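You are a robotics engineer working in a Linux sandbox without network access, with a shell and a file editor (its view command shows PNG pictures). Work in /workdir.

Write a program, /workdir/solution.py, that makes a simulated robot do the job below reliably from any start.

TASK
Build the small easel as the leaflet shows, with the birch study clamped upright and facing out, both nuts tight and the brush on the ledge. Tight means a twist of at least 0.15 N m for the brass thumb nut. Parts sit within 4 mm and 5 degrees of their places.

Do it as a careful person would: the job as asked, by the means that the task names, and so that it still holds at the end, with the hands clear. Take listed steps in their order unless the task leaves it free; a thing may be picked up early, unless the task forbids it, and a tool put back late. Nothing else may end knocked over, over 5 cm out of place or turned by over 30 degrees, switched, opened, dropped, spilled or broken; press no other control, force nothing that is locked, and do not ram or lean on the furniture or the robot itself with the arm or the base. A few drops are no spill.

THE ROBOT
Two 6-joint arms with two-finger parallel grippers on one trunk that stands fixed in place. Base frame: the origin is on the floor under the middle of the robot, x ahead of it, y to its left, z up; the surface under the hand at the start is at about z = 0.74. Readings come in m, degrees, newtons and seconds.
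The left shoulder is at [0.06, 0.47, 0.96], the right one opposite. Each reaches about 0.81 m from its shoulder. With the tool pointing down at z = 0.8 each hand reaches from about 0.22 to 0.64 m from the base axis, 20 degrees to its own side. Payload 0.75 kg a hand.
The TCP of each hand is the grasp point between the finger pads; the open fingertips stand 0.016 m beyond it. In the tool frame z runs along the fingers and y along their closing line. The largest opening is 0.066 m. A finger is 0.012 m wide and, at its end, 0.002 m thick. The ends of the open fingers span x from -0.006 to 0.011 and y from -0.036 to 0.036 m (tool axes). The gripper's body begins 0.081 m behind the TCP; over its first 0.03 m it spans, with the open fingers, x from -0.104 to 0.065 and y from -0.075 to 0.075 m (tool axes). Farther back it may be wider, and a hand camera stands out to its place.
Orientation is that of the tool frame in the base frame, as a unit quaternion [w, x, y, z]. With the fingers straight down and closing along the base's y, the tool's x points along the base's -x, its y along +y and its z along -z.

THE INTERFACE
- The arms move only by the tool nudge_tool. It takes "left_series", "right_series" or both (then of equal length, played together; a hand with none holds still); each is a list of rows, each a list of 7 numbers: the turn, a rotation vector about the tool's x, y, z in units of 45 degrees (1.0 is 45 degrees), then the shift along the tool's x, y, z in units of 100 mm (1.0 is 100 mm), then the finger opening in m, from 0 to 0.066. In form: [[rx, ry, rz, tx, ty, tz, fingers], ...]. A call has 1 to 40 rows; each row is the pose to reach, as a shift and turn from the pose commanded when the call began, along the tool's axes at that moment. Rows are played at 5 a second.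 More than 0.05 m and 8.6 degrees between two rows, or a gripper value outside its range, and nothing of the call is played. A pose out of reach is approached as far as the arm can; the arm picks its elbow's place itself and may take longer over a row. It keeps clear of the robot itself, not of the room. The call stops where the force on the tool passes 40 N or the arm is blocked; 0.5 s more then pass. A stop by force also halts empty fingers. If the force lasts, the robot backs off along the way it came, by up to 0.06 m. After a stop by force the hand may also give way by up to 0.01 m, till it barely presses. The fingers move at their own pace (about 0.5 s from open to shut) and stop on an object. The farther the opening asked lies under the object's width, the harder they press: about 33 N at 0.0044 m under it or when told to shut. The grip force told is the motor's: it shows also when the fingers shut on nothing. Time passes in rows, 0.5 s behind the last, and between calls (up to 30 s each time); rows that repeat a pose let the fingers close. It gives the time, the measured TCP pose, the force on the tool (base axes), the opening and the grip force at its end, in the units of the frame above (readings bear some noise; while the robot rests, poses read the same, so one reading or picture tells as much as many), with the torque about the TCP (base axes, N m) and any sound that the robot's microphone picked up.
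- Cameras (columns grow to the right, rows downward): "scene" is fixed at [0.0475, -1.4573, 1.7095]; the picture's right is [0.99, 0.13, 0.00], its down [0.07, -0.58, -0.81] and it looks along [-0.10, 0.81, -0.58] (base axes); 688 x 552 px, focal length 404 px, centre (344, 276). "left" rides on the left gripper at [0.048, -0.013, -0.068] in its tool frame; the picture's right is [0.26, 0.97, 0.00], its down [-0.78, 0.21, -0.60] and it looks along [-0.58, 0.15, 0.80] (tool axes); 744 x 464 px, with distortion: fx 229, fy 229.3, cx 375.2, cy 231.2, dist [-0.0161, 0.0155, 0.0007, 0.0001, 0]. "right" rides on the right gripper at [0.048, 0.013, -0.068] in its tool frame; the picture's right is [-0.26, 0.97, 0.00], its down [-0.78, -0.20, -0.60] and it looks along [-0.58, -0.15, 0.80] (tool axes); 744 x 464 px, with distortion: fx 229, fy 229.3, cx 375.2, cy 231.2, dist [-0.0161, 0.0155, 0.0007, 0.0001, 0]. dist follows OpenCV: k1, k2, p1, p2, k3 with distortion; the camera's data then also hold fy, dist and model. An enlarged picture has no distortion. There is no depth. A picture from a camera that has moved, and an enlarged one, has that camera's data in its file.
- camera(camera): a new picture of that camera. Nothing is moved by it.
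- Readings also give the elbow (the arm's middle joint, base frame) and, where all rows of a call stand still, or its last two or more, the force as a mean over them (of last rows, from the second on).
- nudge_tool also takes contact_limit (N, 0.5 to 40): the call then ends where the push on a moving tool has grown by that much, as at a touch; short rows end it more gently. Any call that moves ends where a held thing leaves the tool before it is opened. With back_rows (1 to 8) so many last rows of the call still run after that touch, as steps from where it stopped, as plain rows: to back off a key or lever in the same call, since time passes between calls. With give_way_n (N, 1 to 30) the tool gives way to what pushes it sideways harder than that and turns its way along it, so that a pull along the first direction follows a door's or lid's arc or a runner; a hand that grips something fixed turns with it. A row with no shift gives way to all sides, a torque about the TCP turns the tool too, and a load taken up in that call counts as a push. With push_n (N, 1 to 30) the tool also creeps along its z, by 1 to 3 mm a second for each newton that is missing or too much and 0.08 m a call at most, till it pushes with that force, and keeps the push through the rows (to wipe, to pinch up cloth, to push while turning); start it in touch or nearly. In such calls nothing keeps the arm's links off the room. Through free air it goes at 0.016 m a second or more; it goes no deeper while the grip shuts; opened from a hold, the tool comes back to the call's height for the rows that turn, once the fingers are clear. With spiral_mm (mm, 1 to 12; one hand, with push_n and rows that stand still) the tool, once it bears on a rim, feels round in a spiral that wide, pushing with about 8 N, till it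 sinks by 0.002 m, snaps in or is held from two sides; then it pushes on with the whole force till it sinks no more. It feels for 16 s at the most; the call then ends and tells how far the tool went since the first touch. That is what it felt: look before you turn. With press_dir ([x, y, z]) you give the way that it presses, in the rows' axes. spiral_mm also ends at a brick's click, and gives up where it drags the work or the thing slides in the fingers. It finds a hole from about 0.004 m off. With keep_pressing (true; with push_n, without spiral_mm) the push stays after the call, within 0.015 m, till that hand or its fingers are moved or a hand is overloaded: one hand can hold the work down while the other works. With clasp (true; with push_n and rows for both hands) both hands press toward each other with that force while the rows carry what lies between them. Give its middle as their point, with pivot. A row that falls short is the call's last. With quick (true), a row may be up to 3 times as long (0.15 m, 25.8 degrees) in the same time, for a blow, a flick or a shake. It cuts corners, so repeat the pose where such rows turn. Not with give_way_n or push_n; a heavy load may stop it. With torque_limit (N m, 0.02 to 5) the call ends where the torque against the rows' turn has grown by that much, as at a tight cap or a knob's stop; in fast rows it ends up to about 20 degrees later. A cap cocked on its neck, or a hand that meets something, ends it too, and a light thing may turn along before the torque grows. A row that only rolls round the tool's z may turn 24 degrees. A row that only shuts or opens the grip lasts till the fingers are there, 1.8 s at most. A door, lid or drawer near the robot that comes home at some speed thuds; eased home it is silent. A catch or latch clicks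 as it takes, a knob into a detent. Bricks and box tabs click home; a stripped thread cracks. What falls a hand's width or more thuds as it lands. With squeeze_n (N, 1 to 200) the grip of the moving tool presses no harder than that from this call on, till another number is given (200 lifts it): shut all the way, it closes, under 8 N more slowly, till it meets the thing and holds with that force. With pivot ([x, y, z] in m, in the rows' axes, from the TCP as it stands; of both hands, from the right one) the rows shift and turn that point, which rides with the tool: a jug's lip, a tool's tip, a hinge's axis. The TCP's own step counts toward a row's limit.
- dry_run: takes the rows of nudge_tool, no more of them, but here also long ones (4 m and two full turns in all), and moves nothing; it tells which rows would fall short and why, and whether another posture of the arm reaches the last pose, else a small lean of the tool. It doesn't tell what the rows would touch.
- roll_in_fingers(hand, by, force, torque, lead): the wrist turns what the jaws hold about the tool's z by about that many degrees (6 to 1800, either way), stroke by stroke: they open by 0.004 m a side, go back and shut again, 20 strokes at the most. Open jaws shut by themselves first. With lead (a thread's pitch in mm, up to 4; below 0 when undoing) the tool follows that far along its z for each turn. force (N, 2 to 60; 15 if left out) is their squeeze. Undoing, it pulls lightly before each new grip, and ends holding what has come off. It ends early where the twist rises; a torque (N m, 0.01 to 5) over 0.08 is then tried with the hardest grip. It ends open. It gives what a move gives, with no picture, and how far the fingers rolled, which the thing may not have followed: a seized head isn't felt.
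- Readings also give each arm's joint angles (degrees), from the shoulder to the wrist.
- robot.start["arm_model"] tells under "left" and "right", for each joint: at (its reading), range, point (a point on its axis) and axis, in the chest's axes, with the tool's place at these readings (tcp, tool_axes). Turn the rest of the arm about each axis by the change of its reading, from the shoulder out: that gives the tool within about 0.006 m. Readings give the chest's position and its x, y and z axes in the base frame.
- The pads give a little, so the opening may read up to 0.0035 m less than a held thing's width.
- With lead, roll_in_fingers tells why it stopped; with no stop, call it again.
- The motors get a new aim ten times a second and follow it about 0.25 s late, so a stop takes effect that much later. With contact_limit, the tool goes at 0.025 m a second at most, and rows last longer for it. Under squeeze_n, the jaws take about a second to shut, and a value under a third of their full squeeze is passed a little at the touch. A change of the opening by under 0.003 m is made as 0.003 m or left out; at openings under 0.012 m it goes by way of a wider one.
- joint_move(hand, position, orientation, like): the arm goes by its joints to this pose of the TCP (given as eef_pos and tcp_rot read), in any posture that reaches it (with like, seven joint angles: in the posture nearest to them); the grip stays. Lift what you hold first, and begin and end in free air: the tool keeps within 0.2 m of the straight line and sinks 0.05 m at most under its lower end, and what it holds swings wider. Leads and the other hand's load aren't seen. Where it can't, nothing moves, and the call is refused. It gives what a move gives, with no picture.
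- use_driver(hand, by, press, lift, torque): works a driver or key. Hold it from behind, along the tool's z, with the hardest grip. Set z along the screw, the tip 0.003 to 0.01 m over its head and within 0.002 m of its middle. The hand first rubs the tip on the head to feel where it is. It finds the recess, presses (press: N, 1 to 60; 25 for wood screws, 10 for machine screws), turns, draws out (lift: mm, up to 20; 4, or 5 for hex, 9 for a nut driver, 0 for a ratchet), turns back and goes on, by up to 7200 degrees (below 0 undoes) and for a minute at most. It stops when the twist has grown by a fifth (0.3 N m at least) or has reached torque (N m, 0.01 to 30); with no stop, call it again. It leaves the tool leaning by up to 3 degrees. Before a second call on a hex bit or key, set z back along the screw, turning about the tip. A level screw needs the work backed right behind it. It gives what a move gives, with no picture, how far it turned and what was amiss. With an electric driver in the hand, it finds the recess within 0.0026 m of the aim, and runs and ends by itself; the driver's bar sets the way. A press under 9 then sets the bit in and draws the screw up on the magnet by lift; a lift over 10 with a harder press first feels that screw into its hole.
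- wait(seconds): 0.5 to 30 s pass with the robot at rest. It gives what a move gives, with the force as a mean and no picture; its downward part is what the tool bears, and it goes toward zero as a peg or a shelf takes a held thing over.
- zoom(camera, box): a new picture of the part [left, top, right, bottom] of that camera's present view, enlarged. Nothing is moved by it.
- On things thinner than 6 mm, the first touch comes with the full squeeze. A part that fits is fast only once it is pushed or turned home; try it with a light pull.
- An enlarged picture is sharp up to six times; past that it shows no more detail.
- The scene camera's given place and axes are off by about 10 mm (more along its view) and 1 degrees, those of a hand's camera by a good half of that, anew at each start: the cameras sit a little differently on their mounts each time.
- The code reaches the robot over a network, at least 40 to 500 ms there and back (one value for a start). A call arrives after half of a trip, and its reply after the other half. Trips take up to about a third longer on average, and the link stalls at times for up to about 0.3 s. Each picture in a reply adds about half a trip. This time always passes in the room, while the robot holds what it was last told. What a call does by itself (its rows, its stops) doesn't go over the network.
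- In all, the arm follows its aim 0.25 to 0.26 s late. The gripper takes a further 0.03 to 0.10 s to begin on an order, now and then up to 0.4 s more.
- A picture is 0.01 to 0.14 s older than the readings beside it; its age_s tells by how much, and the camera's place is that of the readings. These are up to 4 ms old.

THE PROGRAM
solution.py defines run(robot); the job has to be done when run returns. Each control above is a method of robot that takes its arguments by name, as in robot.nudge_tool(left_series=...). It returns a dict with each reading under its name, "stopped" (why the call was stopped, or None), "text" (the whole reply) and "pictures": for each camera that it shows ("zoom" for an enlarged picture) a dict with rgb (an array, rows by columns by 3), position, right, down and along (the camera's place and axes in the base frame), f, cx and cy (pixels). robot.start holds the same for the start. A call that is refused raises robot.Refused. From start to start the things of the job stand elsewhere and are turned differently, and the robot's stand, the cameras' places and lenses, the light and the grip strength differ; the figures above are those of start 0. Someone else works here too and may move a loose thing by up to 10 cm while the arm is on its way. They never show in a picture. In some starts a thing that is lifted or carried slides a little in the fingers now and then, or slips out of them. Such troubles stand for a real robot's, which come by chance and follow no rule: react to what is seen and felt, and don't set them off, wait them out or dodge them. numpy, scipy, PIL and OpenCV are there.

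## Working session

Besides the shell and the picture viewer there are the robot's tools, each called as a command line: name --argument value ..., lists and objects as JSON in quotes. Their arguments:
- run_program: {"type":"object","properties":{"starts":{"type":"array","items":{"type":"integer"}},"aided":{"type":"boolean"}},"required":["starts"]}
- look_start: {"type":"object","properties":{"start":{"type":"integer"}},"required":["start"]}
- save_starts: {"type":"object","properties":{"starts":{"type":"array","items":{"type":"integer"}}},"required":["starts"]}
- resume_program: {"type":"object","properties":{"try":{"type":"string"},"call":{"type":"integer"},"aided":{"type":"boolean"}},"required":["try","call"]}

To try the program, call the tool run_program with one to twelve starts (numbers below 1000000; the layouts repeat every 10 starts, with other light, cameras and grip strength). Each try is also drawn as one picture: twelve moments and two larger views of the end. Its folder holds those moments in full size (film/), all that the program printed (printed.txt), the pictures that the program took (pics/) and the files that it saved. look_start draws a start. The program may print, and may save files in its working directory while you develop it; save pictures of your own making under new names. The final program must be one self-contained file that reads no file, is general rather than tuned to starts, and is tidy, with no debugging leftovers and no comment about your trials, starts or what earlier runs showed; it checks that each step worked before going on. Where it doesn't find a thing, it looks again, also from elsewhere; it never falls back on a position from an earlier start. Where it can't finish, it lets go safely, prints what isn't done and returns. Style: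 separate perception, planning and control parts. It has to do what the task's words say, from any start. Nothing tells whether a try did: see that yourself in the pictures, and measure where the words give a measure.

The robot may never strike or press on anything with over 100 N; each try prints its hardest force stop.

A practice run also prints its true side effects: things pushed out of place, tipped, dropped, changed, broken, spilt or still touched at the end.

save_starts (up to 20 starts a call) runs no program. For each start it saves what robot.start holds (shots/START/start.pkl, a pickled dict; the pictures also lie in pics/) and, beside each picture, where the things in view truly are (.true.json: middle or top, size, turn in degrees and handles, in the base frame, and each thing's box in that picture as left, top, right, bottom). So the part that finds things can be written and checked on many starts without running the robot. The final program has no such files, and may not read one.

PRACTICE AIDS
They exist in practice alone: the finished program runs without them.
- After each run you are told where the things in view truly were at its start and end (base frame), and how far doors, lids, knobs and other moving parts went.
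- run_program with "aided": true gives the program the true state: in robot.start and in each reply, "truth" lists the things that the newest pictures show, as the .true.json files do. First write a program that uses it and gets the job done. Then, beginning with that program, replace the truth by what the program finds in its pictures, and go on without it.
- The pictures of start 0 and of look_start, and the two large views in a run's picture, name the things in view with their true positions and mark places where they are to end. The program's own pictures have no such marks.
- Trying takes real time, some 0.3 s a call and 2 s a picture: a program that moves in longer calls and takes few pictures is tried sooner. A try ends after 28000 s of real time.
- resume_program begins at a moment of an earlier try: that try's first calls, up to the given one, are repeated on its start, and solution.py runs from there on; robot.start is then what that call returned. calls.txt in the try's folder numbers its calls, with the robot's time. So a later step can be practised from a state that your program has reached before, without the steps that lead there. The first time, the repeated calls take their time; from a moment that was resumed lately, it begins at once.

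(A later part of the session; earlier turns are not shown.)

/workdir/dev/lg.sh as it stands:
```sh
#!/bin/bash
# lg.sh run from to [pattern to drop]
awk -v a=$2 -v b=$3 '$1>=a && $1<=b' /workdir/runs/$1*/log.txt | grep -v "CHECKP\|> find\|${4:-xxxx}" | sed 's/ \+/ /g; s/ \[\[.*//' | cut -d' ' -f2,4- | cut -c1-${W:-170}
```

```bash
cd /workdir; for s in 50 52 56; do echo == $s; grep -E "STEP (9|10|12|15|16|17)|PLAN drag|drag study|TROUBLE the study" runs/032_start$s/log.txt | sed 's/ \+/ /g; s/\* drag study \[[^]]*\]//' | cut -d' ' -f2,4- | cut -c1-120 | head -62; done
```

```text
== 50
250 STEP 9
252 PLAN drag study 25 [right,pinch[ 0. -83.5 50. ] z[ 0. 1. -0.] y[-1. -0. -0.],25] [ 474.5 -116.2 809.5]
266  yaw 1.5 wrist 2.2 friction 2.5 study [-35.3 -63.9 59.9] [-0.4 0.3 1.5]
269  yaw 1.6 wrist 2.5 friction 2.5 study [-35.4 -60.2 59.9] [-0.3 0.3 1.6]
272  yaw 1.6 wrist 2.8 friction 2.5 study [-35.4 -57.9 59.9] [-0.3 0.6 1.6]
273 TROUBLE the study does not slide
279 PLAN drag study 23 [right,pinch[ 0. -83.5 65. ] z[ 0. 1. -0.] y[-1. -0. -0.],23] [ 473.9 -116.4 809.5]
292  yaw 1.8 wrist 0.5 friction 2.5 study [-35.3 -62. 59.7] [-0.2 0.8 1.8]
295  yaw 1.6 wrist 1.1 friction 2.5 study [-35.8 -55. 59.6] [-0.1 0.1 1.5]
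298  yaw 1.7 wrist 1.2 friction 2.5 study [-35.6 -53.4 59.3] [-0. 0.3 1.6]
299 TROUBLE the study does not slide
305 PLAN drag study 20 [right,pinch[ 0. -83.5 50. ] z[ 0. 1. -0.] y[-1. -0. -0.],20] [ 473.7 -115.9 809.5]
318  yaw 1.5 wrist 1.0 friction 1.9 study [-36. -48.6 59.7] [-0.1 0.2 1.5]
321  yaw 1.5 wrist 1.4 friction 2.5 study [-35.8 -41.9 59.9] [-0.2 0.2 1.5]
324  yaw 1.4 wrist 1.9 friction 2.5 study [-36.2 -36.1 59.7] [-0.1 0.1 1.4]
327  yaw 1.6 wrist 2.5 friction 2.5 study [-36. -33.7 59.9] [-0.1 0.6 1.5]
330  yaw 1.5 wrist 2.7 friction 2.5 study [-36.2 -30.7 59.9] [-0.1 0.5 1.5]
333  yaw 1.5 wrist 2.8 friction 2.5 study [-36.3 -27.4 60. ] [-0. 0.4 1.5]
336  yaw 1.4 wrist 3.0 friction 2.5 study [-36.3 -24.5 60.1] [-0.1 0.3 1.4]
339  yaw 1.5 wrist 3.4 friction 2.5 study [-36.4 -22.1 60. ] [0. 0.4 1.5]
342  yaw 1.4 wrist 3.4 friction 2.5 study [-36.6 -17. 59.8] [0.2 0.3 1.3]
345  yaw 0.6 wrist 2.4 friction 2.1 study [-37.4 -7.2 60.2] [0.1 1.1 0.6]
348  yaw 0.4 wrist 1.9 friction 1.7 study [-37.9 1.4 60.3] [0.1 1.5 0.4]
351  yaw 0.2 wrist 1.3 friction 1.0 study [-35.6 -2.1 60. ] [0.2 1.5 0.2]
354  yaw 0.1 wrist 1.1 friction 1.1 study [-36.7 -0.1 60. ] [0.2 1.6 0.1]
359  yaw 0.2 wrist 1.0 friction 1.1 study [-36.8 0.1 60.3] [0.2 2.1 0.2]
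361 STEP 10
607 STEP 12
607 PLAN drag base 24 [right,pinch[-72. 107. 13.] z[ 0.6 0. -0.8] y[0. 1. 0.],24] [ 453.2 -342.7 750.9]
933 STEP 15
933 PLAN drag base 24 [right,pinch[-72. 107. 13.] z[ 0.6 0. -0.8] y[0. 1. 0.],24] [ 511.6 -114. 750.9]
988 STEP 16
990 PLAN drag study 2 [left,pinch[ 0. 83.5 65. ] z[ 0. -1. 0.] y[1. 0. 0.],2] [ 475.4 -114.4 809.7]
1645 yaw 0.2 wrist 0.2 friction 1.8 study [-36. 0.5 59.7] [0.1 2. 0.2]
1647 yaw 0.1 wrist -0.1 friction 1.9 study [-36.3 0.1 59.6] [0. 1.8 0.1]
1651 yaw 0.1 wrist -0.0 friction 1.9 study [-36.2 -0.1 59.8] [-0. 1.6 0.1]
1654 17
== 52
279 STEP 9
281 PLAN drag study 25 [right,pinch[ 0. -83.5 50. ] z[ 0. 1. -0.] y[-1. -0. -0.],25] [473. -61.4 809.4]
293  yaw 1.7 wrist 2.2 friction 2.5 study [-35.4 -65.8 59.7] [-0.3 0.6 1.7]
296  yaw 1.6 wrist 2.3 friction 2.5 study [-35.5 -62.4 59.7] [-0.3 0.4 1.6]
299  yaw 1.6 wrist 2.5 friction 2.5 study [-35.5 -59.8 59.7] [-0.3 0.5 1.6]
302  yaw 1.5 wrist 2.8 friction 2.5 study [-35.6 -55.5 59.8] [-0.4 0.3 1.5]
305  yaw 1.5 wrist 2.9 friction 2.5 study [-35.6 -53.3 59.9] [-0.4 0.4 1.5]
306 TROUBLE the study does not slide
312 PLAN drag study 21 [right,pinch[ 0. -83.5 50. ] z[ 0. 1. -0.] y[-1. -0. -0.],21] [473.2 -61.3 809.4]
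325  yaw 1.6 wrist 0.9 friction 2.5 study [-35.6 -54.4 59.5] [-0.2 0.7 1.6]
328  yaw 1.5 wrist 1.1 friction 2.5 study [-35.8 -51.7 59.4] [-0.2 0.2 1.5]
331  yaw 1.5 wrist 1.3 friction 2.5 study [-35.7 -48.9 59.6] [-0.3 0.3 1.5]
334  yaw 1.5 wrist 1.4 friction 2.5 study [-35.8 -47.6 59.6] [-0.2 0.5 1.5]
335 TROUBLE the study does not slide
341 PLAN drag study 18 [right,pinch[ 0. -83.5 65. ] z[ 0. 1. -0.2] y[-1. -0. -0.],18] [473.6 -61.1 809.4]
352  yaw 1.6 wrist 1.1 friction 2.5 study [-36. -45.8 59.8] [-0.1 0.7 1.5]
355  yaw 1.4 wrist 1.4 friction 2.5 study [-36.4 -40. 59.8] [-0.1 -0. 1.4]
358  yaw 1.5 wrist 1.8 friction 2.5 study [-36.2 -37.8 59.9] [-0.1 0.3 1.4]
359 TROUBLE the study does not slide
365 PLAN drag study 16 [right,pinch[ 0. -83.5 35. ] z[ 0. 1. -0.] y[-1. -0. -0.],16] [474.2 -61.3 809.4]
377  yaw 1.2 wrist 1.1 friction 2.5 study [-36. -37.8 59.5] [-0.2 0.9 1.1]
380  yaw 1.2 wrist 2.0 friction 2.5 study [-36.3 -31.4 59.5] [-0.1 -0. 1.2]
383  yaw 1.3 wrist 2.5 friction 2.5 study [-36.1 -29.4 59.6] [-0.1 0.4 1.3]
384 TROUBLE the study does not slide
390 PLAN drag study 12 [right,pinch[ 0. -83.5 50. ] z[ 0. 1. -0.] y[-1. -0. -0.],12] [474.6 -60.8 809.4]
402  yaw 1.4 wrist 1.1 friction 2.5 study [-36.2 -28.6 59.7] [-0.1 1. 1.4]
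405  yaw 1.4 wrist 1.5 friction 2.5 study [-36.3 -26.4 60. ] [-0.2 0.5 1.4]
406 TROUBLE the study does not slide
412 PLAN drag study 11 [right,pinch[ 0. -83.5 65. ] z[ 0. 1. -0.2] y[1. 0. 0.],11] [475.5 -60.5 809.4]
426  yaw 1.2 wrist 1.0 friction 2.5 study [-35.7 -26.8 59.5] [-0.2 0.9 1.2]
429  yaw 1.3 wrist 1.6 friction 2.5 study [-36.5 -22.2 59.8] [-0.1 0.2 1.3]
432  yaw 1.3 wrist 2.0 friction 2.5 study [-36.3 -19.6 60.2] [-0.3 0.6 1.3]
433 TROUBLE the study does not slide
439 PLAN drag study 9 [right,pinch[ 0. -83.5 50. ] z[ 0. 1. -0.] y[-1. -0. -0.],9] [475.7 -60.9 809.4]
452  yaw 1.3 wrist 1.1 friction 2.5 study [-36.3 -21. 59.5] [-0.1 0.9 1.3]
455  yaw 1.3 wrist 1.7 friction 2.5 study [-36.5 -16.6 59.4] [-0.1 0.2 1.3]
458  yaw 0.2 wrist 0.6 friction 2.3 study [-37.6 -6.9 60. ] [0.1 1.3 0.2]
461  yaw 0.2 wrist 0.6 friction 2.1 study [-36.8 0.7 60. ] [0.1 1.4 0.2]
466  yaw 0.2 wrist 0.8 friction 2.1 study [-36.5 0.7 59.8] [0. 1.8 0.2]
468 STEP 10
585 STEP 12
585 PLAN drag base 26 [right,pinch[-72. 107. 13.] z[ 0.5 0. -0.9] y[0. 1. 0.],26] [ 429. -290. 750.5]
951 STEP 15
951 PLAN drag base 26 [right,pinch[-72. 107. 13.] z[ 0.5 0. -0.9] y[0. 1. 0.],26] [509.9 -60.8 750.8]
1759 16
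1767 drag study 3 [left,pinch[ 0. 83.5 50. ] z[ 0. -1. 0.] y[1. 0. 0.],3] [474.3 -61.5 809.7]
1787 yaw 0.1 wrist 0.1 friction 1.9 study [-35.8 1. 59.5] [0. 1.9 0.1]
1788 yaw 0.3 wrist 0.2 friction 2.1 study [-35.8 0.5 59.7] [0.1 2. 0.3]
1789 yaw 0.2 wrist -0.0 friction 2.2 study [-36.8 -0.1 59.9] [-0. 1.7 0.2]
1794 yaw 0.0 wrist -0.1 friction 2.2 study [-36.6 0. 59.9] [-0. 1.6 0. ]
1799 17
== 56
255 STEP 9
257 PLAN drag study 25 [right,pinch[ 0. -83.5 65. ] z[ 0. 1. -0.] y[-1. -0. -0.],25] [525.6 -23.4 809.5]
268  yaw 1.2 wrist 1.9 friction 2.5 study [-34.9 -65. 59.3] [-0.1 1.1 1.1]
271  yaw 1.7 wrist 2.5 friction 2.5 study [-35.3 -63.5 59.6] [-0.1 0.6 1.6]
272 TROUBLE the study does not slide
278 PLAN drag study 24 [right,pinch[ 0. -83.5 90. ] z[ 0. 1. -0.] y[1. 0. 0.],24] [524.6 -23.4 809.5]
290  yaw 1.8 wrist 0.4 friction 2.5 study [-35.6 -65. 59.9] [-0.1 1.3 1.8]
293  yaw 1.5 wrist 0.6 friction 2.5 study [-36. -57.8 59.9] [-0.1 0.3 1.5]
296  yaw 1.8 wrist 0.9 friction 2.5 study [-35.7 -56.7 60.2] [-0.3 0.5 1.7]
297 TROUBLE the study does not slide
303 PLAN drag study 21 [right,pinch[ 0. -83.5 65. ] z[ 0. 1. -0.] y[-1. -0. -0.],21] [524.9 -23.3 809.5]
315  yaw 1.4 wrist 2.3 friction 2.5 study [-35.3 -55.9 59.4] [-0.1 1.5 1.4]
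318  yaw 1.7 wrist 2.8 friction 2.5 study [-35.5 -53.6 59.7] [-0.2 0.7 1.7]
319 TROUBLE the study does not slide
325 PLAN drag study 20 [right,pinch[ 0. -83.5 50. ] z[ 0. 1. -0.2] y[-1. -0. -0.],20] [525.6 -23.3 809.5]
336  yaw 1.2 wrist 1.2 friction 2.1 study [-35.7 -47.8 59.4] [-0. 0.6 1.2]
339  yaw 1.7 wrist 2.0 friction 2.5 study [-36. -46.4 59.9] [-0.1 0.4 1.7]
342  yaw 1.4 wrist 2.3 friction 2.5 study [-36. -40.4 59.6] [-0.1 0.6 1.4]
345  yaw 1.4 wrist 2.8 friction 2.5 study [-35.8 -38.4 59.5] [-0.1 0.7 1.4]
346 TROUBLE the study does not slide
352 PLAN drag study 15 [right,pinch[ 0. -83.5 90. ] z[ 0. 1. -0.] y[-1. -0. -0.],15] [526.4 -22.4 809.5]
363  yaw 1.1 wrist 1.1 friction 2.5 study [-36.4 -36.3 59.6] [-0.1 0.9 1. ]
366  yaw 1.7 wrist 1.8 friction 2.5 study [-37.3 -32.1 60.2] [0.1 0.9 1.6]
369  yaw 1.5 wrist 2.1 friction 2.5 study [-36.8 -30.2 59.9] [-0.1 0.6 1.4]
370 TROUBLE the study does not slide
376 PLAN drag study 12 [right,pinch[ 0. -83.5 90. ] z[ 0. 1. -0.] y[1. 0. 0.],12] [527.4 -22.2 809.5]
388  yaw 1.3 wrist 0.9 friction 2.3 study [-36.2 -26.5 59.9] [-0. 1.1 1.3]
391  yaw 1.2 wrist 1.8 friction 2.5 study [-36.3 -24.2 59.9] [-0.1 0.8 1.2]
394  yaw 1.2 wrist 2.3 friction 2.5 study [-36.2 -22.4 60.1] [-0.3 0.7 1.2]
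395 TROUBLE the study does not slide
401 PLAN drag study 9 [right,pinch[ 0. -83.5 65. ] z[ 0. 1. -0.2] y[-1. -0. -0.],9] [527.7 -22.2 809.5]
412  yaw 1.4 wrist 2.2 friction 1.9 study [-37. -15.7 59.7] [0. 0.3 1.3]
415  yaw 0.2 wrist 1.1 friction 1.6 study [-37.6 -6.3 59.9] [0. 1.1 0.2]
418  yaw 0.0 wrist 1.0 friction 1.5 study [-37.2 0.1 59.8] [-0.1 1.8 0. ]
423  yaw 0.1 wrist 0.9 friction 1.5 study [-37.4 0.3 60. ] [-0.1 2.2 0.1]
426 STEP 10
540 STEP 12
540 PLAN drag base 33 [right,pinch[ -60. -107. 13.] z[ 0.8 0. -0.6] y[ 0. -1. 0.],26] [ 447.4 -269.6 750.3]
582 PLAN drag base 7 [right,pinch[-72. 107. 13.] z[ 0.8 0. -0.6] y[0. 1. 0.],7] [ 447.4 -269.5 750.3]
605 PLAN drag base 1 [right,pinch[-72. 107. 13.] z[ 0.8 0. -0.6] y[0. 1. 0.],1] [ 447.4 -269.6 750.3]
619 PLAN drag base 1 [right,pinch[-72. 107. 13.] z[ 0.8 0. -0.6] y[0. 1. 0.],1] [ 447.4 -269.6 750.3]
806 PLAN drag base 36 [right,pinch[-72. 107. 13.] z[ 0.5 0. -0.9] y[0. 1. 0.],28] [562. -26.6 750.8]
856 PLAN drag base 8 [left,pinch[-60. 107. 13.] z[ 0.8 0. -0.6] y[ 0. -1. 0.],8] [562. -26.7 750.8]
```

```bash
cd /workdir; W=190 dev/lg.sh 032_start56 540 810 "see \|move\|grip\|> watch\|> park" | head -120
```

```text
540 = ledge [0.4 0.4 1. ] [-0.1 -0.4 0.1]
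540 = mast [-0.4 -0.9 0.8] [-0.5 1.8 -0.1]
540 = upright 1 [-0.1 -0. 0.9] [-0. 1.5 -0.3]
540 = upright 2 [0.6 0.7 0.6] [ 0.7 -1.7 -0.4]
540 = clamp [-4.6 -1.6 -0.7] [ 0.2 -4.4 -0.5]
540 = study [0.3 0.4 1.3] [0. 2. 0.]
540 = rail [5.8 0.6 0.8] [-0.2 0.9 -0. ]
540 STEP 12
540 PLAN drag base 33 [right,pinch[ -60. -107. 13.] z[ 0.8 0. -0.6] y[ 0. -1. 0.],26] [ 447.4 -269.6 750.3]
540 > reach_for right base pinch[ -60. -107. 13.] z[ 0.8 0. -0.6] y[ 0. -1. 0.]
553 * drag base [547.5 -50.1 750.8] yaw 0.0 wrist -1.7 friction 6.6 study [-36.6 0.4 60.1] [ 0. 1.8 -0.1]
556 * drag base [536.8 -76.5 750.8] yaw -0.1 wrist -1.8 friction 7.0 study [-36.5 0.4 60.1] [ 0. 1.6 -0.1]
559 * drag base [533. -97.3 750.7] yaw 1.1 wrist -1.4 friction 8.0 study [-36.3 0.5 60.2] [ 0.1 1.6 -0. ]
562 * drag base [ 533.4 -121.5 750.4] yaw 1.1 wrist -1.8 friction 8.9 study [-36.3 0.5 60.2] [0.2 1.5 0. ]
565 * drag base [ 534.9 -136.6 750.4] yaw 0.5 wrist -2.6 friction 9.2 study [-36.3 0.5 60.2] [0.2 1.4 0.1]
568 * drag base [ 535.3 -154.6 750.4] yaw 0.1 wrist -2.8 friction 9.5 study [-36.3 0.5 60.2] [0.2 1.4 0.1]
571 * drag base [ 536.4 -179.1 750.4] yaw -0.0 wrist -3.0 friction 9.8 study [-36.3 0.5 60.1] [0.3 1.3 0.2]
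574 * drag base [ 531.3 -210.9 750.6] yaw -0.5 wrist -3.3 friction 9.5 study [-36. 0.6 60.1] [0.2 1.4 0.1]
577 * drag base [ 514.6 -242.5 750.6] yaw -1.3 wrist -3.4 friction 8.9 study [-35.9 0.7 60.1] [0.2 1.5 0.1]
577 > let_go right
582 * drag base [ 514.2 -242.1 750.8] yaw -1.3 wrist -3.6 friction 8.9 study [-35.8 0.7 59.9] [0.1 1.4 0.1]
582 PLAN drag base 7 [right,pinch[-72. 107. 13.] z[ 0.8 0. -0.6] y[0. 1. 0.],7] [ 447.4 -269.5 750.3]
582 > reach_for right base pinch[-72. 107. 13.] z[ 0.8 0. -0.6] y[0. 1. 0.]
594 * drag base [ 489.5 -244.4 751.2] yaw 2.8 wrist 1.8 friction 7.0 study [-35.7 0.8 59.9] [ 0.1 1.5 -0. ]
597 * drag base [ 464.9 -251.6 751.4] yaw 2.5 wrist 0.1 friction 7.1 study [-35.5 1. 59.7] [0.2 1.5 0.1]
600 * drag base [ 453. -261.6 751.2] yaw 3.5 wrist -1.0 friction 7.6 study [-35.6 1.8 59.7] [ 0.4 1.6 -0.3]
600 > let_go right
605 * drag base [ 452.6 -262.1 751.2] yaw 3.3 wrist -1.0 friction 7.6 study [-35.8 2.5 59.9] [ 0.2 1.6 -0.1]
605 PLAN drag base 1 [right,pinch[-72. 107. 13.] z[ 0.8 0. -0.6] y[0. 1. 0.],1] [ 447.4 -269.6 750.3]
605 > reach_for right base pinch[-72. 107. 13.] z[ 0.8 0. -0.6] y[0. 1. 0.]
614 > let_go right
619 * drag base [ 452.6 -262.1 751.3] yaw 3.2 wrist -0.1 friction 6.5 study [-35.6 2.8 59.9] [0.2 1.5 0.1]
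619 PLAN drag base 1 [right,pinch[-72. 107. 13.] z[ 0.8 0. -0.6] y[0. 1. 0.],1] [ 447.4 -269.6 750.3]
619 > reach_for right base pinch[-72. 107. 13.] z[ 0.8 0. -0.6] y[0. 1. 0.]
629 > let_go right
634 * drag base [ 452.5 -262.3 751.2] yaw 3.3 wrist 0.2 friction 6.5 study [-35.4 2.9 59.9] [0.2 1.6 0.1]
634 = ledge [0.4 0.4 1. ] [-0.1 -0.4 0.1]
634 = mast [-0.3 -1. 0.8] [-0.5 1.8 -0.2]
634 = upright 1 [-0.1 0. 0.9] [-0. 1.5 -0.3]
634 = upright 2 [0.6 0.7 0.6] [ 0.7 -1.7 -0.4]
634 = clamp [-4.7 -1.5 -0.7] [ 0.2 -4.4 -0.5]
634 = study [1.6 2.9 1.5] [0.2 1.6 0.1]
634 = rail [5.9 0.6 0.9] [-0.2 0.9 -0. ]
634 STEP 13
634 PLAN nut 1 [left,pinch[1.3 0.8 8. ] z[ 0. 0. -1.] y[ 0.5 -0.9 0. ],lay 0.7] [-47. 50. 67. 0. 63. -33.]
634 > reach_for left nut 1 pinch[1.3 0.8 8. ] z[ 0. 0. -1.] y[ 0.5 -0.9 0. ]
643 PLAN nut 1 [left,pinch[1.2 0.7 8.4] z[-0. 0. -1.] y[ 0.5 -0.9 -0. ],lay 6.3] [ -50. 66. 34. 0. 79. -132.]
643 > lay left nut 1 lay 6.3
649 > let_go left
653 PLAN nut 1 [right,pinch[ 1.4 0. 10.2] z[-0.1 0. -1. ] y[ 0. -1. -0.],seat 4.1] [33. 29. 60. 5. 93. -0.]
653 > reach_for right nut 1 pinch[ 1.4 0. 10.2] z[-0.1 0. -1. ] y[ 0. -1. -0.]
664 PLAN nut 1 [right,pinch[0. 0.2 9.7] z[-0.2 0. -1. ] y[ 0. -1. -0.],lay 2.7] [ 8. 51. 65. 11. 63. -89.]
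664 > lay right nut 1 lay 2.7
669 > let_go right
673 PLAN nut 1 [right,pinch[1.1 0. 7.8] z[-0.1 0. -1. ] y[ 0. -1. -0.],seat 2.5] [33. 29. 61. 5. 92. -0.]
673 > reach_for right nut 1 pinch[1.1 0. 7.8] z[-0.1 0. -1. ] y[ 0. -1. -0.]
684 PLAN nut 1 [right,pinch[-1.1 -0. 4.8] z[-0.2 -0. -1. ] y[-0. -1. 0.],lay 3.6] [ 8. 53. 63. 11. 60. -64.]
684 > lay right nut 1 lay 3.6
689 > let_go right
693 PLAN nut 1 [right,pinch[1.1 0. 7.8] z[-0.1 0. -1. ] y[ 0. -1. -0.],seat 2.6] [32. 29. 61. 5. 92. -0.]
693 > reach_for right nut 1 pinch[1.1 0. 7.8] z[-0.1 0. -1. ] y[ 0. -1. -0.]
703 PLAN nut 1 [right,pinch[-0.9 0. 6.6] z[-0.2 -0. -1. ] y[ 0. -1. 0.],lay 3.0] [44. 48. 71. 2. 50. -6.]
703 > lay right nut 1 lay 3.0
708 > let_go right
712 PLAN nut 1 [right,pinch[ 1. -0.6 7.8] z[-0.1 0.1 -1. ] y[-0.5 -0.9 -0. ],seat 2.6] [33. 29. 61. 5. 92. -0.]
712 > reach_for right nut 1 pinch[ 1. -0.6 7.8] z[-0.1 0.1 -1. ] y[-0.5 -0.9 -0. ]
723 PLAN nut 1 [right,pinch[-0.8 0.6 6.2] z[-0.1 0.1 -1. ] y[-0.5 -0.9 -0. ],lay 3.0] [ 9. 49. 70. 9. 55. -52.]
723 > lay right nut 1 lay 3.0
728 > let_go right
732 PLAN nut 1 [right,pinch[1.1 0. 7.8] z[-0.1 0. -1. ] y[ 0. -1. -0.],seat 2.5] [32. 28. 61. 5. 92. -0.]
732 > reach_for right nut 1 pinch[1.1 0. 7.8] z[-0.1 0. -1. ] y[ 0. -1. -0.]
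741 PLAN nut 1 [right,pinch[-1.5 0. 6. ] z[-0.2 -0. -1. ] y[-0. -1. 0.],lay 3.1] [ 8. 52. 64. 10. 58. -52.]
741 > lay right nut 1 lay 3.1
746 > let_go right
750 PLAN nut 1 [right,pinch[1.1 0.2 7.8] z[-0.1 -0. -1. ] y[ 0.2 -1. -0. ],seat 2.6] [33. 28. 61. 5. 92. 5.]
750 > reach_for right nut 1 pinch[1.1 0.2 7.8] z[-0.1 -0. -1. ] y[ 0.2 -1. -0. ]
759 PLAN nut 1 [right,pinch[-0.4 0.1 6.8] z[-0.2 -0. -1. ] y[ 0.2 -1. -0. ],lay 2.9] [ 9. 52. 63. 9. 58. -54.]
759 > lay right nut 1 lay 2.9
764 > let_go right
768 PLAN nut 1 [right,pinch[1.1 0.4 7.8] z[-0.1 -0. -1. ] y[ 0.3 -0.9 -0. ],seat 2.6] [32. 28. 61. 6. 92. -5.]
768 > reach_for right nut 1 pinch[1.1 0.4 7.8] z[-0.1 -0. -1. ] y[ 0.3 -0.9 -0. ]
777 PLAN nut 1 [right,pinch[-0.4 0. 5.5] z[-0.2 -0.1 -1. ] y[ 0.3 -0.9 -0. ],lay 3.2] [45. 52. 63. -9. 59. 57.]
777 > lay right nut 1 lay 3.2
782 > let_go right
786 PLAN nut 1 [right,pinch[1.1 0.4 7.8] z[-0.1 -0. -1. ] y[ 0.3 -0.9 -0. ],seat 2.5] [32. 28. 61. 6. 92. -5.]
786 > reach_for right nut 1 pinch[1.1 0.4 7.8] z[-0.1 -0. -1. ] y[ 0.3 -0.9 -0. ]
795 PLAN nut 1 [right,pinch[-0.6 -0.1 7.5] z[-0.2 -0.1 -1. ] y[ 0.3 -0.9 -0. ],lay 2.8] [ 48. 52. 64. -10. 62. 79.]
795 > lay right nut 1 lay 2.8
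800 > let_go right
804 TROUBLE the nut 1 is not tight
806 PLAN drag base 36 [right,pinch[-72. 107. 13.] z[ 0.5 0. -0.9] y[0. 1. 0.],28] [562. -26.6 750.8]
806 > reach_for right base pinch[-72. 107. 13.] z[ 0.5 0. -0.9] y[0. 1. 0.]
```

View /workdir/runs/032_start56/film.png

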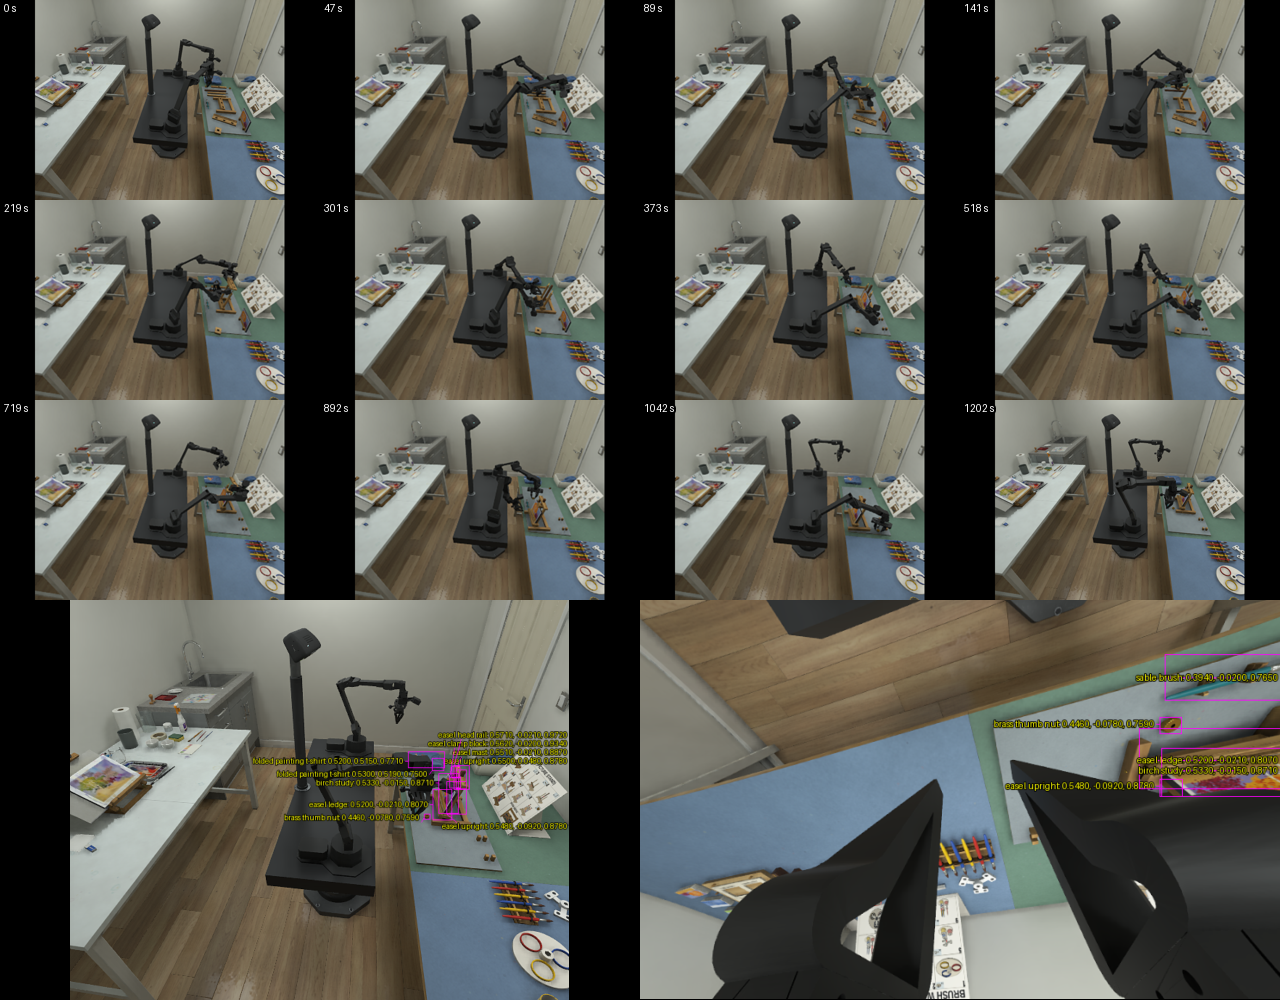

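```bash
cd /workdir; cat src/d_linkage.py; grep -n "def strain" -B6 -A10 src/i_space.py; grep -E "drag base|PLAN nut" runs/030_start36/log.txt | sed 's/ \+/ /g' | cut -c1-150 | sed -n '8,22p'
```

```text
# ============================================================================
# KINEMATICS of one arm: waist, shoulder, elbow, forearm roll, wrist, tool roll
# ============================================================================

UPPER_ARM, UPPER_ARM_KINK = float(np.hypot(0.3, 0.06)), float(np.degrees(np.arctan2(0.06, 0.3)))
FOREARM, HAND = 0.3, 0.1998
LOWEST = np.array([-110, -70, 22, -167, 12, -168.0])
HIGHEST = np.array([110, 67.5, 150, 167, 119, 168.0])
JOINT_AXIS = [2, 1, 1, 2, 1, 2]
MASSES = [(0.0, 0, 0, 0), (0.8, 0.01, 0, 0.21), (0.35, 0, 0, 0.1), (0.4, 0, 0, 0.25), (0.12, 0, 0, 0.04), (0.7, -0.012, 0, 0.105)]


def spin(axis, angles):
    """Rotation matrices about a coordinate axis."""
    cos, sin = np.cos(np.radians(angles)), np.sin(np.radians(angles))
    i, j = (axis + 1) % 3, (axis + 2) % 3
    m = np.zeros(np.shape(angles) + (3, 3))
    m[..., axis, axis], m[..., i, i], m[..., j, j], m[..., j, i], m[..., i, j] = 1, cos, cos, sin, -sin
    return m


class Linkage:
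    """Angles and poses may be stacked along leading axes."""

    def __init__(self, root):
        self.root = root

    def frames(self, angles):
        """The poses of the six links, each on its joint's axis, and of the TCP."""
        angles = np.asarray(angles, float)
        frames = np.tile(np.eye(4), angles.shape[:-1] + (7, 1, 1))
        rotation, position = self.root[:3, :3], self.root[:3, 3]
        for k, reach in enumerate([(0, 0, 0), (0.06, 0, 0.3), (0, 0, 0), (0, 0, FOREARM), (0, 0, 0), (0, 0, HAND)]):
            rotation = rotation @ spin(JOINT_AXIS[k], angles[..., k])
            frames[..., k, :3, :3], frames[..., k, :3, 3] = rotation, position
            position = position + rotation @ reach
        frames[..., 6, :3, :3], frames[..., 6, :3, 3] = rotation, position
        return frames

    def tool(self, angles):
        return self.frames(angles)[..., 6, :, :]

    def jacobian(self, angles):
        """The tool's twist for one radian of each joint."""
        frames = self.frames(angles)
        axes, back = frames[np.arange(6), :3, JOINT_AXIS], frames[6, :3, :3].T
        return np.vstack([back @ np.cross(axes, frames[6, :3, 3] - frames[:6, :3, 3]).T, back @ axes.T])

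    def weight(self, angles, load=0.0, middle=np.zeros(3)):
        """The torque on each joint, in N m, of the links' weight and of a load with its middle in the tool's axes."""
        frames, masses = self.frames(angles), np.vstack([MASSES, np.r_[load, middle]])
        pulls = np.outer(-9.8 * masses[:, 0], EZ)
        centres = np.einsum("kij,kj->ki", frames[:, :3, :3], masses[:, 1:]) + frames[:, :3, 3]
        moments, forces = (np.cumsum(part[::-1], axis=0)[:0:-1] for part in (np.cross(centres, pulls), pulls))
        return ((moments - np.cross(frames[:6, :3, 3], forces)) * frames[np.arange(6), :3, JOINT_AXIS]).sum(axis=1)

    def solve(self, tools):
        """The angles that give each pose; not-a-number where it is out of reach."""
        tools = inv(self.root) @ tools
        wrist = tools[..., :3, 3] - tools[..., :3, 2] * HAND
        far = np.linalg.norm(wrist, axis=-1)
        with np.errstate(invalid="ignore"):
            slope = np.degrees(np.arccos(wrist[..., 2] / far))
            lift = np.degrees(np.arccos((UPPER_ARM ** 2 + far ** 2 - FOREARM ** 2) / (2 * UPPER_ARM * far)))
            drop = np.degrees(np.arccos((FOREARM ** 2 + far ** 2 - UPPER_ARM ** 2) / (2 * FOREARM * far)))
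        waist = np.degrees(np.arctan2(wrist[..., 1], wrist[..., 0]))
        rest = np.swapaxes(spin(2, waist) @ spin(1, slope + drop), -1, -2) @ tools[..., :3, :3]
        hand = [np.arctan2(rest[..., 1, 2], rest[..., 0, 2]), np.arccos(np.clip(rest[..., 2, 2], -1, 1)),
                np.arctan2(rest[..., 2, 1], -rest[..., 2, 0])]
        angles = np.stack([waist, slope - lift - UPPER_ARM_KINK, drop + lift + UPPER_ARM_KINK, *np.degrees(hand)], axis=-1)
        return np.where(np.all((angles > LOWEST) & (angles < HIGHEST), axis=-1, keepdims=True), angles, np.nan)


ARM = Linkage(np.eye(4))


def strain(angles):
    """A cost that grows towards the joints' limits and is infinite out of reach."""
    room = np.minimum(angles - LOWEST, HIGHEST - angles) / [20, 15, 25, 30, 20, 25]
    return np.nan_to_num((np.clip(1 - room, 0, 1) ** 2).sum(axis=-1), nan=np.inf)


 499 930 * drag base [ 534.1 -189. 750.9] yaw 0.6 wrist -0.7 friction 9.6
 502 934 * drag base [ 528.8 -214.1 750.5] yaw -0.5 wrist -1.3 friction 9.8
 505 937 * drag base [ 513.4 -246.3 750.3] yaw -1.1 wrist -1.3 friction 9.6
 510 943 PLAN drag base 7 [right,pinch[-72. 107. 13.] z[ 0.6 0. -0.8] y[0. 1. 0.],7] [ 445.7 -268.3 750.3]
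 523 980 * drag base [ 503.5 -248.1 750.6] yaw 1.2 wrist 1.6 friction 4.3
 526 983 * drag base [ 477.5 -246.8 750.8] yaw 2.5 wrist 1.5 friction 5.4
 529 987 * drag base [ 453.2 -258.4 751. ] yaw 4.6 wrist 0.9 friction 5.8
 532 990 * drag base [ 450.7 -260.6 750.8] yaw 3.4 wrist -1.9 friction 6.6
 537 997 PLAN nut 1 [left,pinch[-0.3 1.5 8. ] z[ 0. -0. -1.] y[1. 0.2 0. ],lay 1.1] [-47. 50. 68. 0. 63. -24.]
 547 1021 PLAN nut 1 [left,pinch[0. 0.9 8.3] z[-0. 0. -1.] y[1. 0.2 0. ],lay 0.6] [ -46. 47. 73. -0. 60. -100.]
 556 1038 PLAN nut 1 [right,pinch[ 0.6 -1. 11.4] z[ 0.3 -0.5 -0.8] y[-0.9 -0.5 0. ],lay 3.3] [ 56. 54. 68. -42. 64. -71.]
 566 1066 PLAN nut 1 [right,pinch[ 0.6 -0.8 11.1] z[ 0.3 -0.5 -0.8] y[-0.9 -0.5 -0. ],lay 2.8] [ 55. 47. 82. -52. 41. -85.]
 576 1092 PLAN nut 1 [right,pinch[-1.3 0.7 7.8] z[ 0.1 -0.1 -1. ] y[0.5 0.9 0. ],seat 2.7] [33. 29. 60. 5. 93. -0.]
 587 1116 PLAN nut 1 [right,pinch[-1.4 0.9 7.5] z[ 0.1 -0.1 -1. ] y[0.5 0.9 0. ],seat 2.2] [33. 29. 59. 6. 94. -0.]
```

```bash
cd /workdir; for s in 50 51 53 54 57 58; do echo == $s; grep -nE "TROUBLE|  ! " runs/032_start$s/log.txt | grep -v "not slide\|torque\|twist" | sed 's/ \+/ /g' | cut -c1-230 | head -12; done
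```

```text
== 50
635: 405 561 ! nudge_tool stopped in row 7 (left hand): the held thing left the tool; the commanded pose is now the measured one
638: 407 563 TROUBLE the left arm was stopped on its way
661: 425 591 ! nudge_tool stopped in row 7 (left hand): the held thing left the tool; the commanded pose is now the measured one
664: 427 592 TROUBLE the rail did not come up
859: 563 747 TROUBLE the rail does not go down
== 51
270: 186 320 ! nudge_tool stopped in row 7 (right hand): the held thing left the tool; the commanded pose is now the measured one
273: 188 322 TROUBLE the ledge did not come up
== 53
1148: 756 1586 TROUBLE the nut 1 is not seen on its stud
== 54
1568:1025 1844 TROUBLE the brush cannot be lined up
== 57
215: 148 242 ! nudge_tool stopped in row 7 (right hand): the held thing left the tool; the commanded pose is now the measured one
218: 150 244 TROUBLE the ledge did not come up
1312: 840 1551 TROUBLE there is no way to handle the brush
== 58
325: 224 326 TROUBLE the ledge does not sit in its place
339: 229 340 TROUBLE the ledge does not show from the hand
353: 234 357 TROUBLE the ledge does not show from the hand
452: 292 443 TROUBLE the mast is not where it was
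```

```bash
cd /workdir; W=150 dev/lg.sh 032_start50 385 440 "> watch\|> park\|= " | cut -c1-150; echo; W=150 dev/lg.sh 032_start51 180 200 "> watch\|> park"
```

```text
385 see 385 right mast 0.92/77 clamp 0.76/176
386 see 386 left mast 0.83/44 clamp 0.69/77/s0.10
386 * clamp offs [ 0.8 -0.2 21.9] turn [-0.3 0.1 -0.6] doubt 0.40 pinch [-0.5 0.3 9.2] z [ 42. 0.8 -38.9]
386 > lower -0.0030
387 move right 25mm contact err [ 2.4 -0.2 3.3] 0.4deg F [1. 0.4 5.4] w 49.1
388 see 388 right mast 0.88/70 clamp 0.74/165
389 see 389 left mast 0.77/85 clamp 0.72/44
389 * clamp offs [ 1.4 -0.5 0.8] turn [ 0. -0.4 -0.3] doubt 0.42 pinch [-0.6 0.4 9.2] z [ 42. 0.8 -39. ]
389 > let_go right
391 grip right 62.1 -> 62.1 0.2
392 move right 50mm contact err [ 0.3 0.5 -0.2] 0.1deg F [ 3.7 3.9 -1.1] w 62.1
393 see 393 left clamp 0.80/56
394 see 394 right clamp 0.75/208
394 STEP 11
394 PLAN rail [left,pinch[ 0. -25. 7.5] z[ 0. -0. -1.] y[-1. -0. 0.],hand over 0.8] [-37. 37. 83. -75. 73. 106.]
394 > reach_for left rail pinch[ 0. -25. 7.5] z[ 0. -0. -1.] y[-1. -0. 0.]
395 move left 325mm err [-1. 0.5 -1.2] 0.3deg F [-1.5 0.7 0.4] w 30.0
396 grip left 43.0 -> 42.9 0.0
397 see 397 left rail 0.95/274
398 move left 28mm err [ 0.6 -0. 0.5] 0.1deg F [-0.8 -0.5 2. ] w 42.9
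399 see 399 left rail 0.92/266
400 move left 21mm err [ 0.9 -1. 1. ] 0.4deg F [0.7 0. 1.7] w 42.9
401 move left 2mm err [ 0.4 -0.8 0.1] 0.2deg F [ 2.4 -2.6 -2.1] w 42.9
402 grip left 0.0 -> 28.9 32.6
403 move left 55mm err [-0.3 -0.1 -0.7] 0.2deg F [ 0.2 -0.1 -2.7] w 28.9
404 see 404 left rail 0.96/235
404 PLAN rail [left,pinch[ 0.1 -24.7 7.6] z[-0. 0. -1.] y[-1. 0. 0.],hand over 0.7] [-46. 25. 72. -16. 61. 54.]
404 > hand_over left rail hand over 0.7
405 ! nudge_tool stopped in row 7 (left hand): the held thing left the tool; the commanded pose is now the measured one
405 > resume
407 move left 241mm STOPPED err [ 19.5 113.8 -114.4] 60.7deg F [ 0.5 -0.9 0.4] w 0.0
407 TROUBLE the left arm was stopped on its way
408 > let_go left
410 grip left 8.0 -> 8.1 0.0
411 move left 50mm contact err [ 0. 0.4 -0.4] 0.2deg F [ 0.7 0.1 -1.8] w 8.1
412 see 412 left base 0.81/85
413 grip left 66.0 -> 65.9 0.1
414 grip right 66.0 -> 65.9 0.0
415 move left 183mm err [-0. 0.3 0.1] 0.2deg F [ 1.3 -0.8 -1.5] w 65.9
417 see 416 left base 0.82/90 board 0.98/184 brush 0.89/24
417 see 417 left rail 0.98/479
417 PLAN rail [left,pinch[ 0. 25. 7.5] z[ 0. -0. -1.] y[-1. -0. 0.],hand over 0.8] [-46. 16. 87. -45. 53. -66.]
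417 > reach_for left rail pinch[ 0. 25. 7.5] z[ 0. -0. -1.] y[-1. -0. 0.]
418 grip left 43.0 -> 42.9 0.0
419 move left 265mm err [ 0.4 -0.5 1.3] 0.2deg F [-4.4 2.4 0.5] w 42.9
419 grip left 43.0 -> 42.9 0.0
420 see 420 left rail 0.95/248
421 move left 31mm err [ 0.4 -0.1 0.9] 0.3deg F [ 0.6 -0.5 0.9] w 42.9
422 see 422 left rail 0.95/237
423 move left 21mm err [0.3 0.3 0.8] 0.2deg F [ 0.8 -0.4 1.6] w 42.9
424 grip left 0.0 -> 28.9 32.9
425 ! nudge_tool stopped in row 7 (left hand): the held thing left the tool; the commanded pose is now the measured one
425 > resume
427 move left 55mm STOPPED err [-0.1 -0.6 0.7] 0.3deg F [ 2.3 -1.6 -0.8] w 0.0
427 TROUBLE the rail did not come up
429 > let_go left
431 grip left 8.0 -> 8.1 0.2
432 move left 50mm contact err [ 0.4 -0.1 -0.7] 0.1deg F [ 1. 0.1 -2.3] w 8.1
433 see 433 left base 0.82/128
434 grip left 66.0 -> 65.9 0.1
435 move right 125mm err [-0.3 1. -0.8] 0.2deg F [5.2 1.7 1.8] w 65.9
436 see 436 right base 0.92/132 board 0.99/200 brush 0.68/20
437 move right 236mm err [ 0.2 0.6 -0.6] 0.1deg F [-5.2 -4.4 -1.2] w 65.9
439 see 438 right base 0.92/106 board 1.00/122 brush 0.94/32 nut 2 0.64/14
440 move right 53mm err [ 0.4 -0.2 -0.1] 0.3deg F [ 0.3 0.7 -1.8] w 65.9

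180 grip right 66.0 -> 65.9 0.0
181 see 181 right base 0.74/302 ledge 0.88/633
182 move right 28mm err [-0.7 -0.3 -1.2] 0.3deg F [-1.8 -0.4 1.2] w 65.9
183 see 183 right base 0.79/225 ledge 0.90/611
184 move right 19mm err [-0.8 -0.4 -0.4] 0.3deg F [-4. -1.9 1.4] w 65.9
185 grip right 0.0 -> 57.3 31.0
186 ! nudge_tool stopped in row 7 (right hand): the held thing left the tool; the commanded pose is now the measured one
186 > resume
188 move right 55mm STOPPED err [ 1. -0.1 1.1] 0.3deg F [ 0.6 0.6 -1.5] w 0.0
188 TROUBLE the ledge did not come up
190 > let_go right
192 grip right 8.0 -> 8.2 0.0
193 move right 50mm contact err [-0.5 0.2 0.2] 0.3deg F [ 0.9 -1.2 -2.8] w 8.2
194 see 194 left base 0.79/840
195 grip left 66.0 -> 65.9 0.1
196 grip right 66.0 -> 65.9 0.1
197 move left 168mm err [-0. -0.5 -0.2] 0.3deg F [ 0.6 -2.4 -1. ] w 65.9
199 see 198 left base 0.85/240 board 0.92/151 study 0.89/94 mast 1.00/72 clamp 0.64/21 brush 0.92/32 nut 2 0.63/13 rail 0.95/78
199 see 199 left ledge 0.84/986
199 PLAN ledge [right,pinch[-13.8 0. 7.5] z[ 0. 0.1 -1. ] y[1. 0. 0.],hand over 2.8] [ 31. 16. 96. 101. 48. -19.]
199 > reach_for right ledge pinch[-13.8 0. 7.5] z[ 0. 0.1 -1. ] y[1. 0. 0.]
200 move right 60mm err [ 0.6 -0.6 0.3] 0.4deg F [0. 0. 1.9] w 65.9
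200 grip right 66.0 -> 65.9 0.1
```

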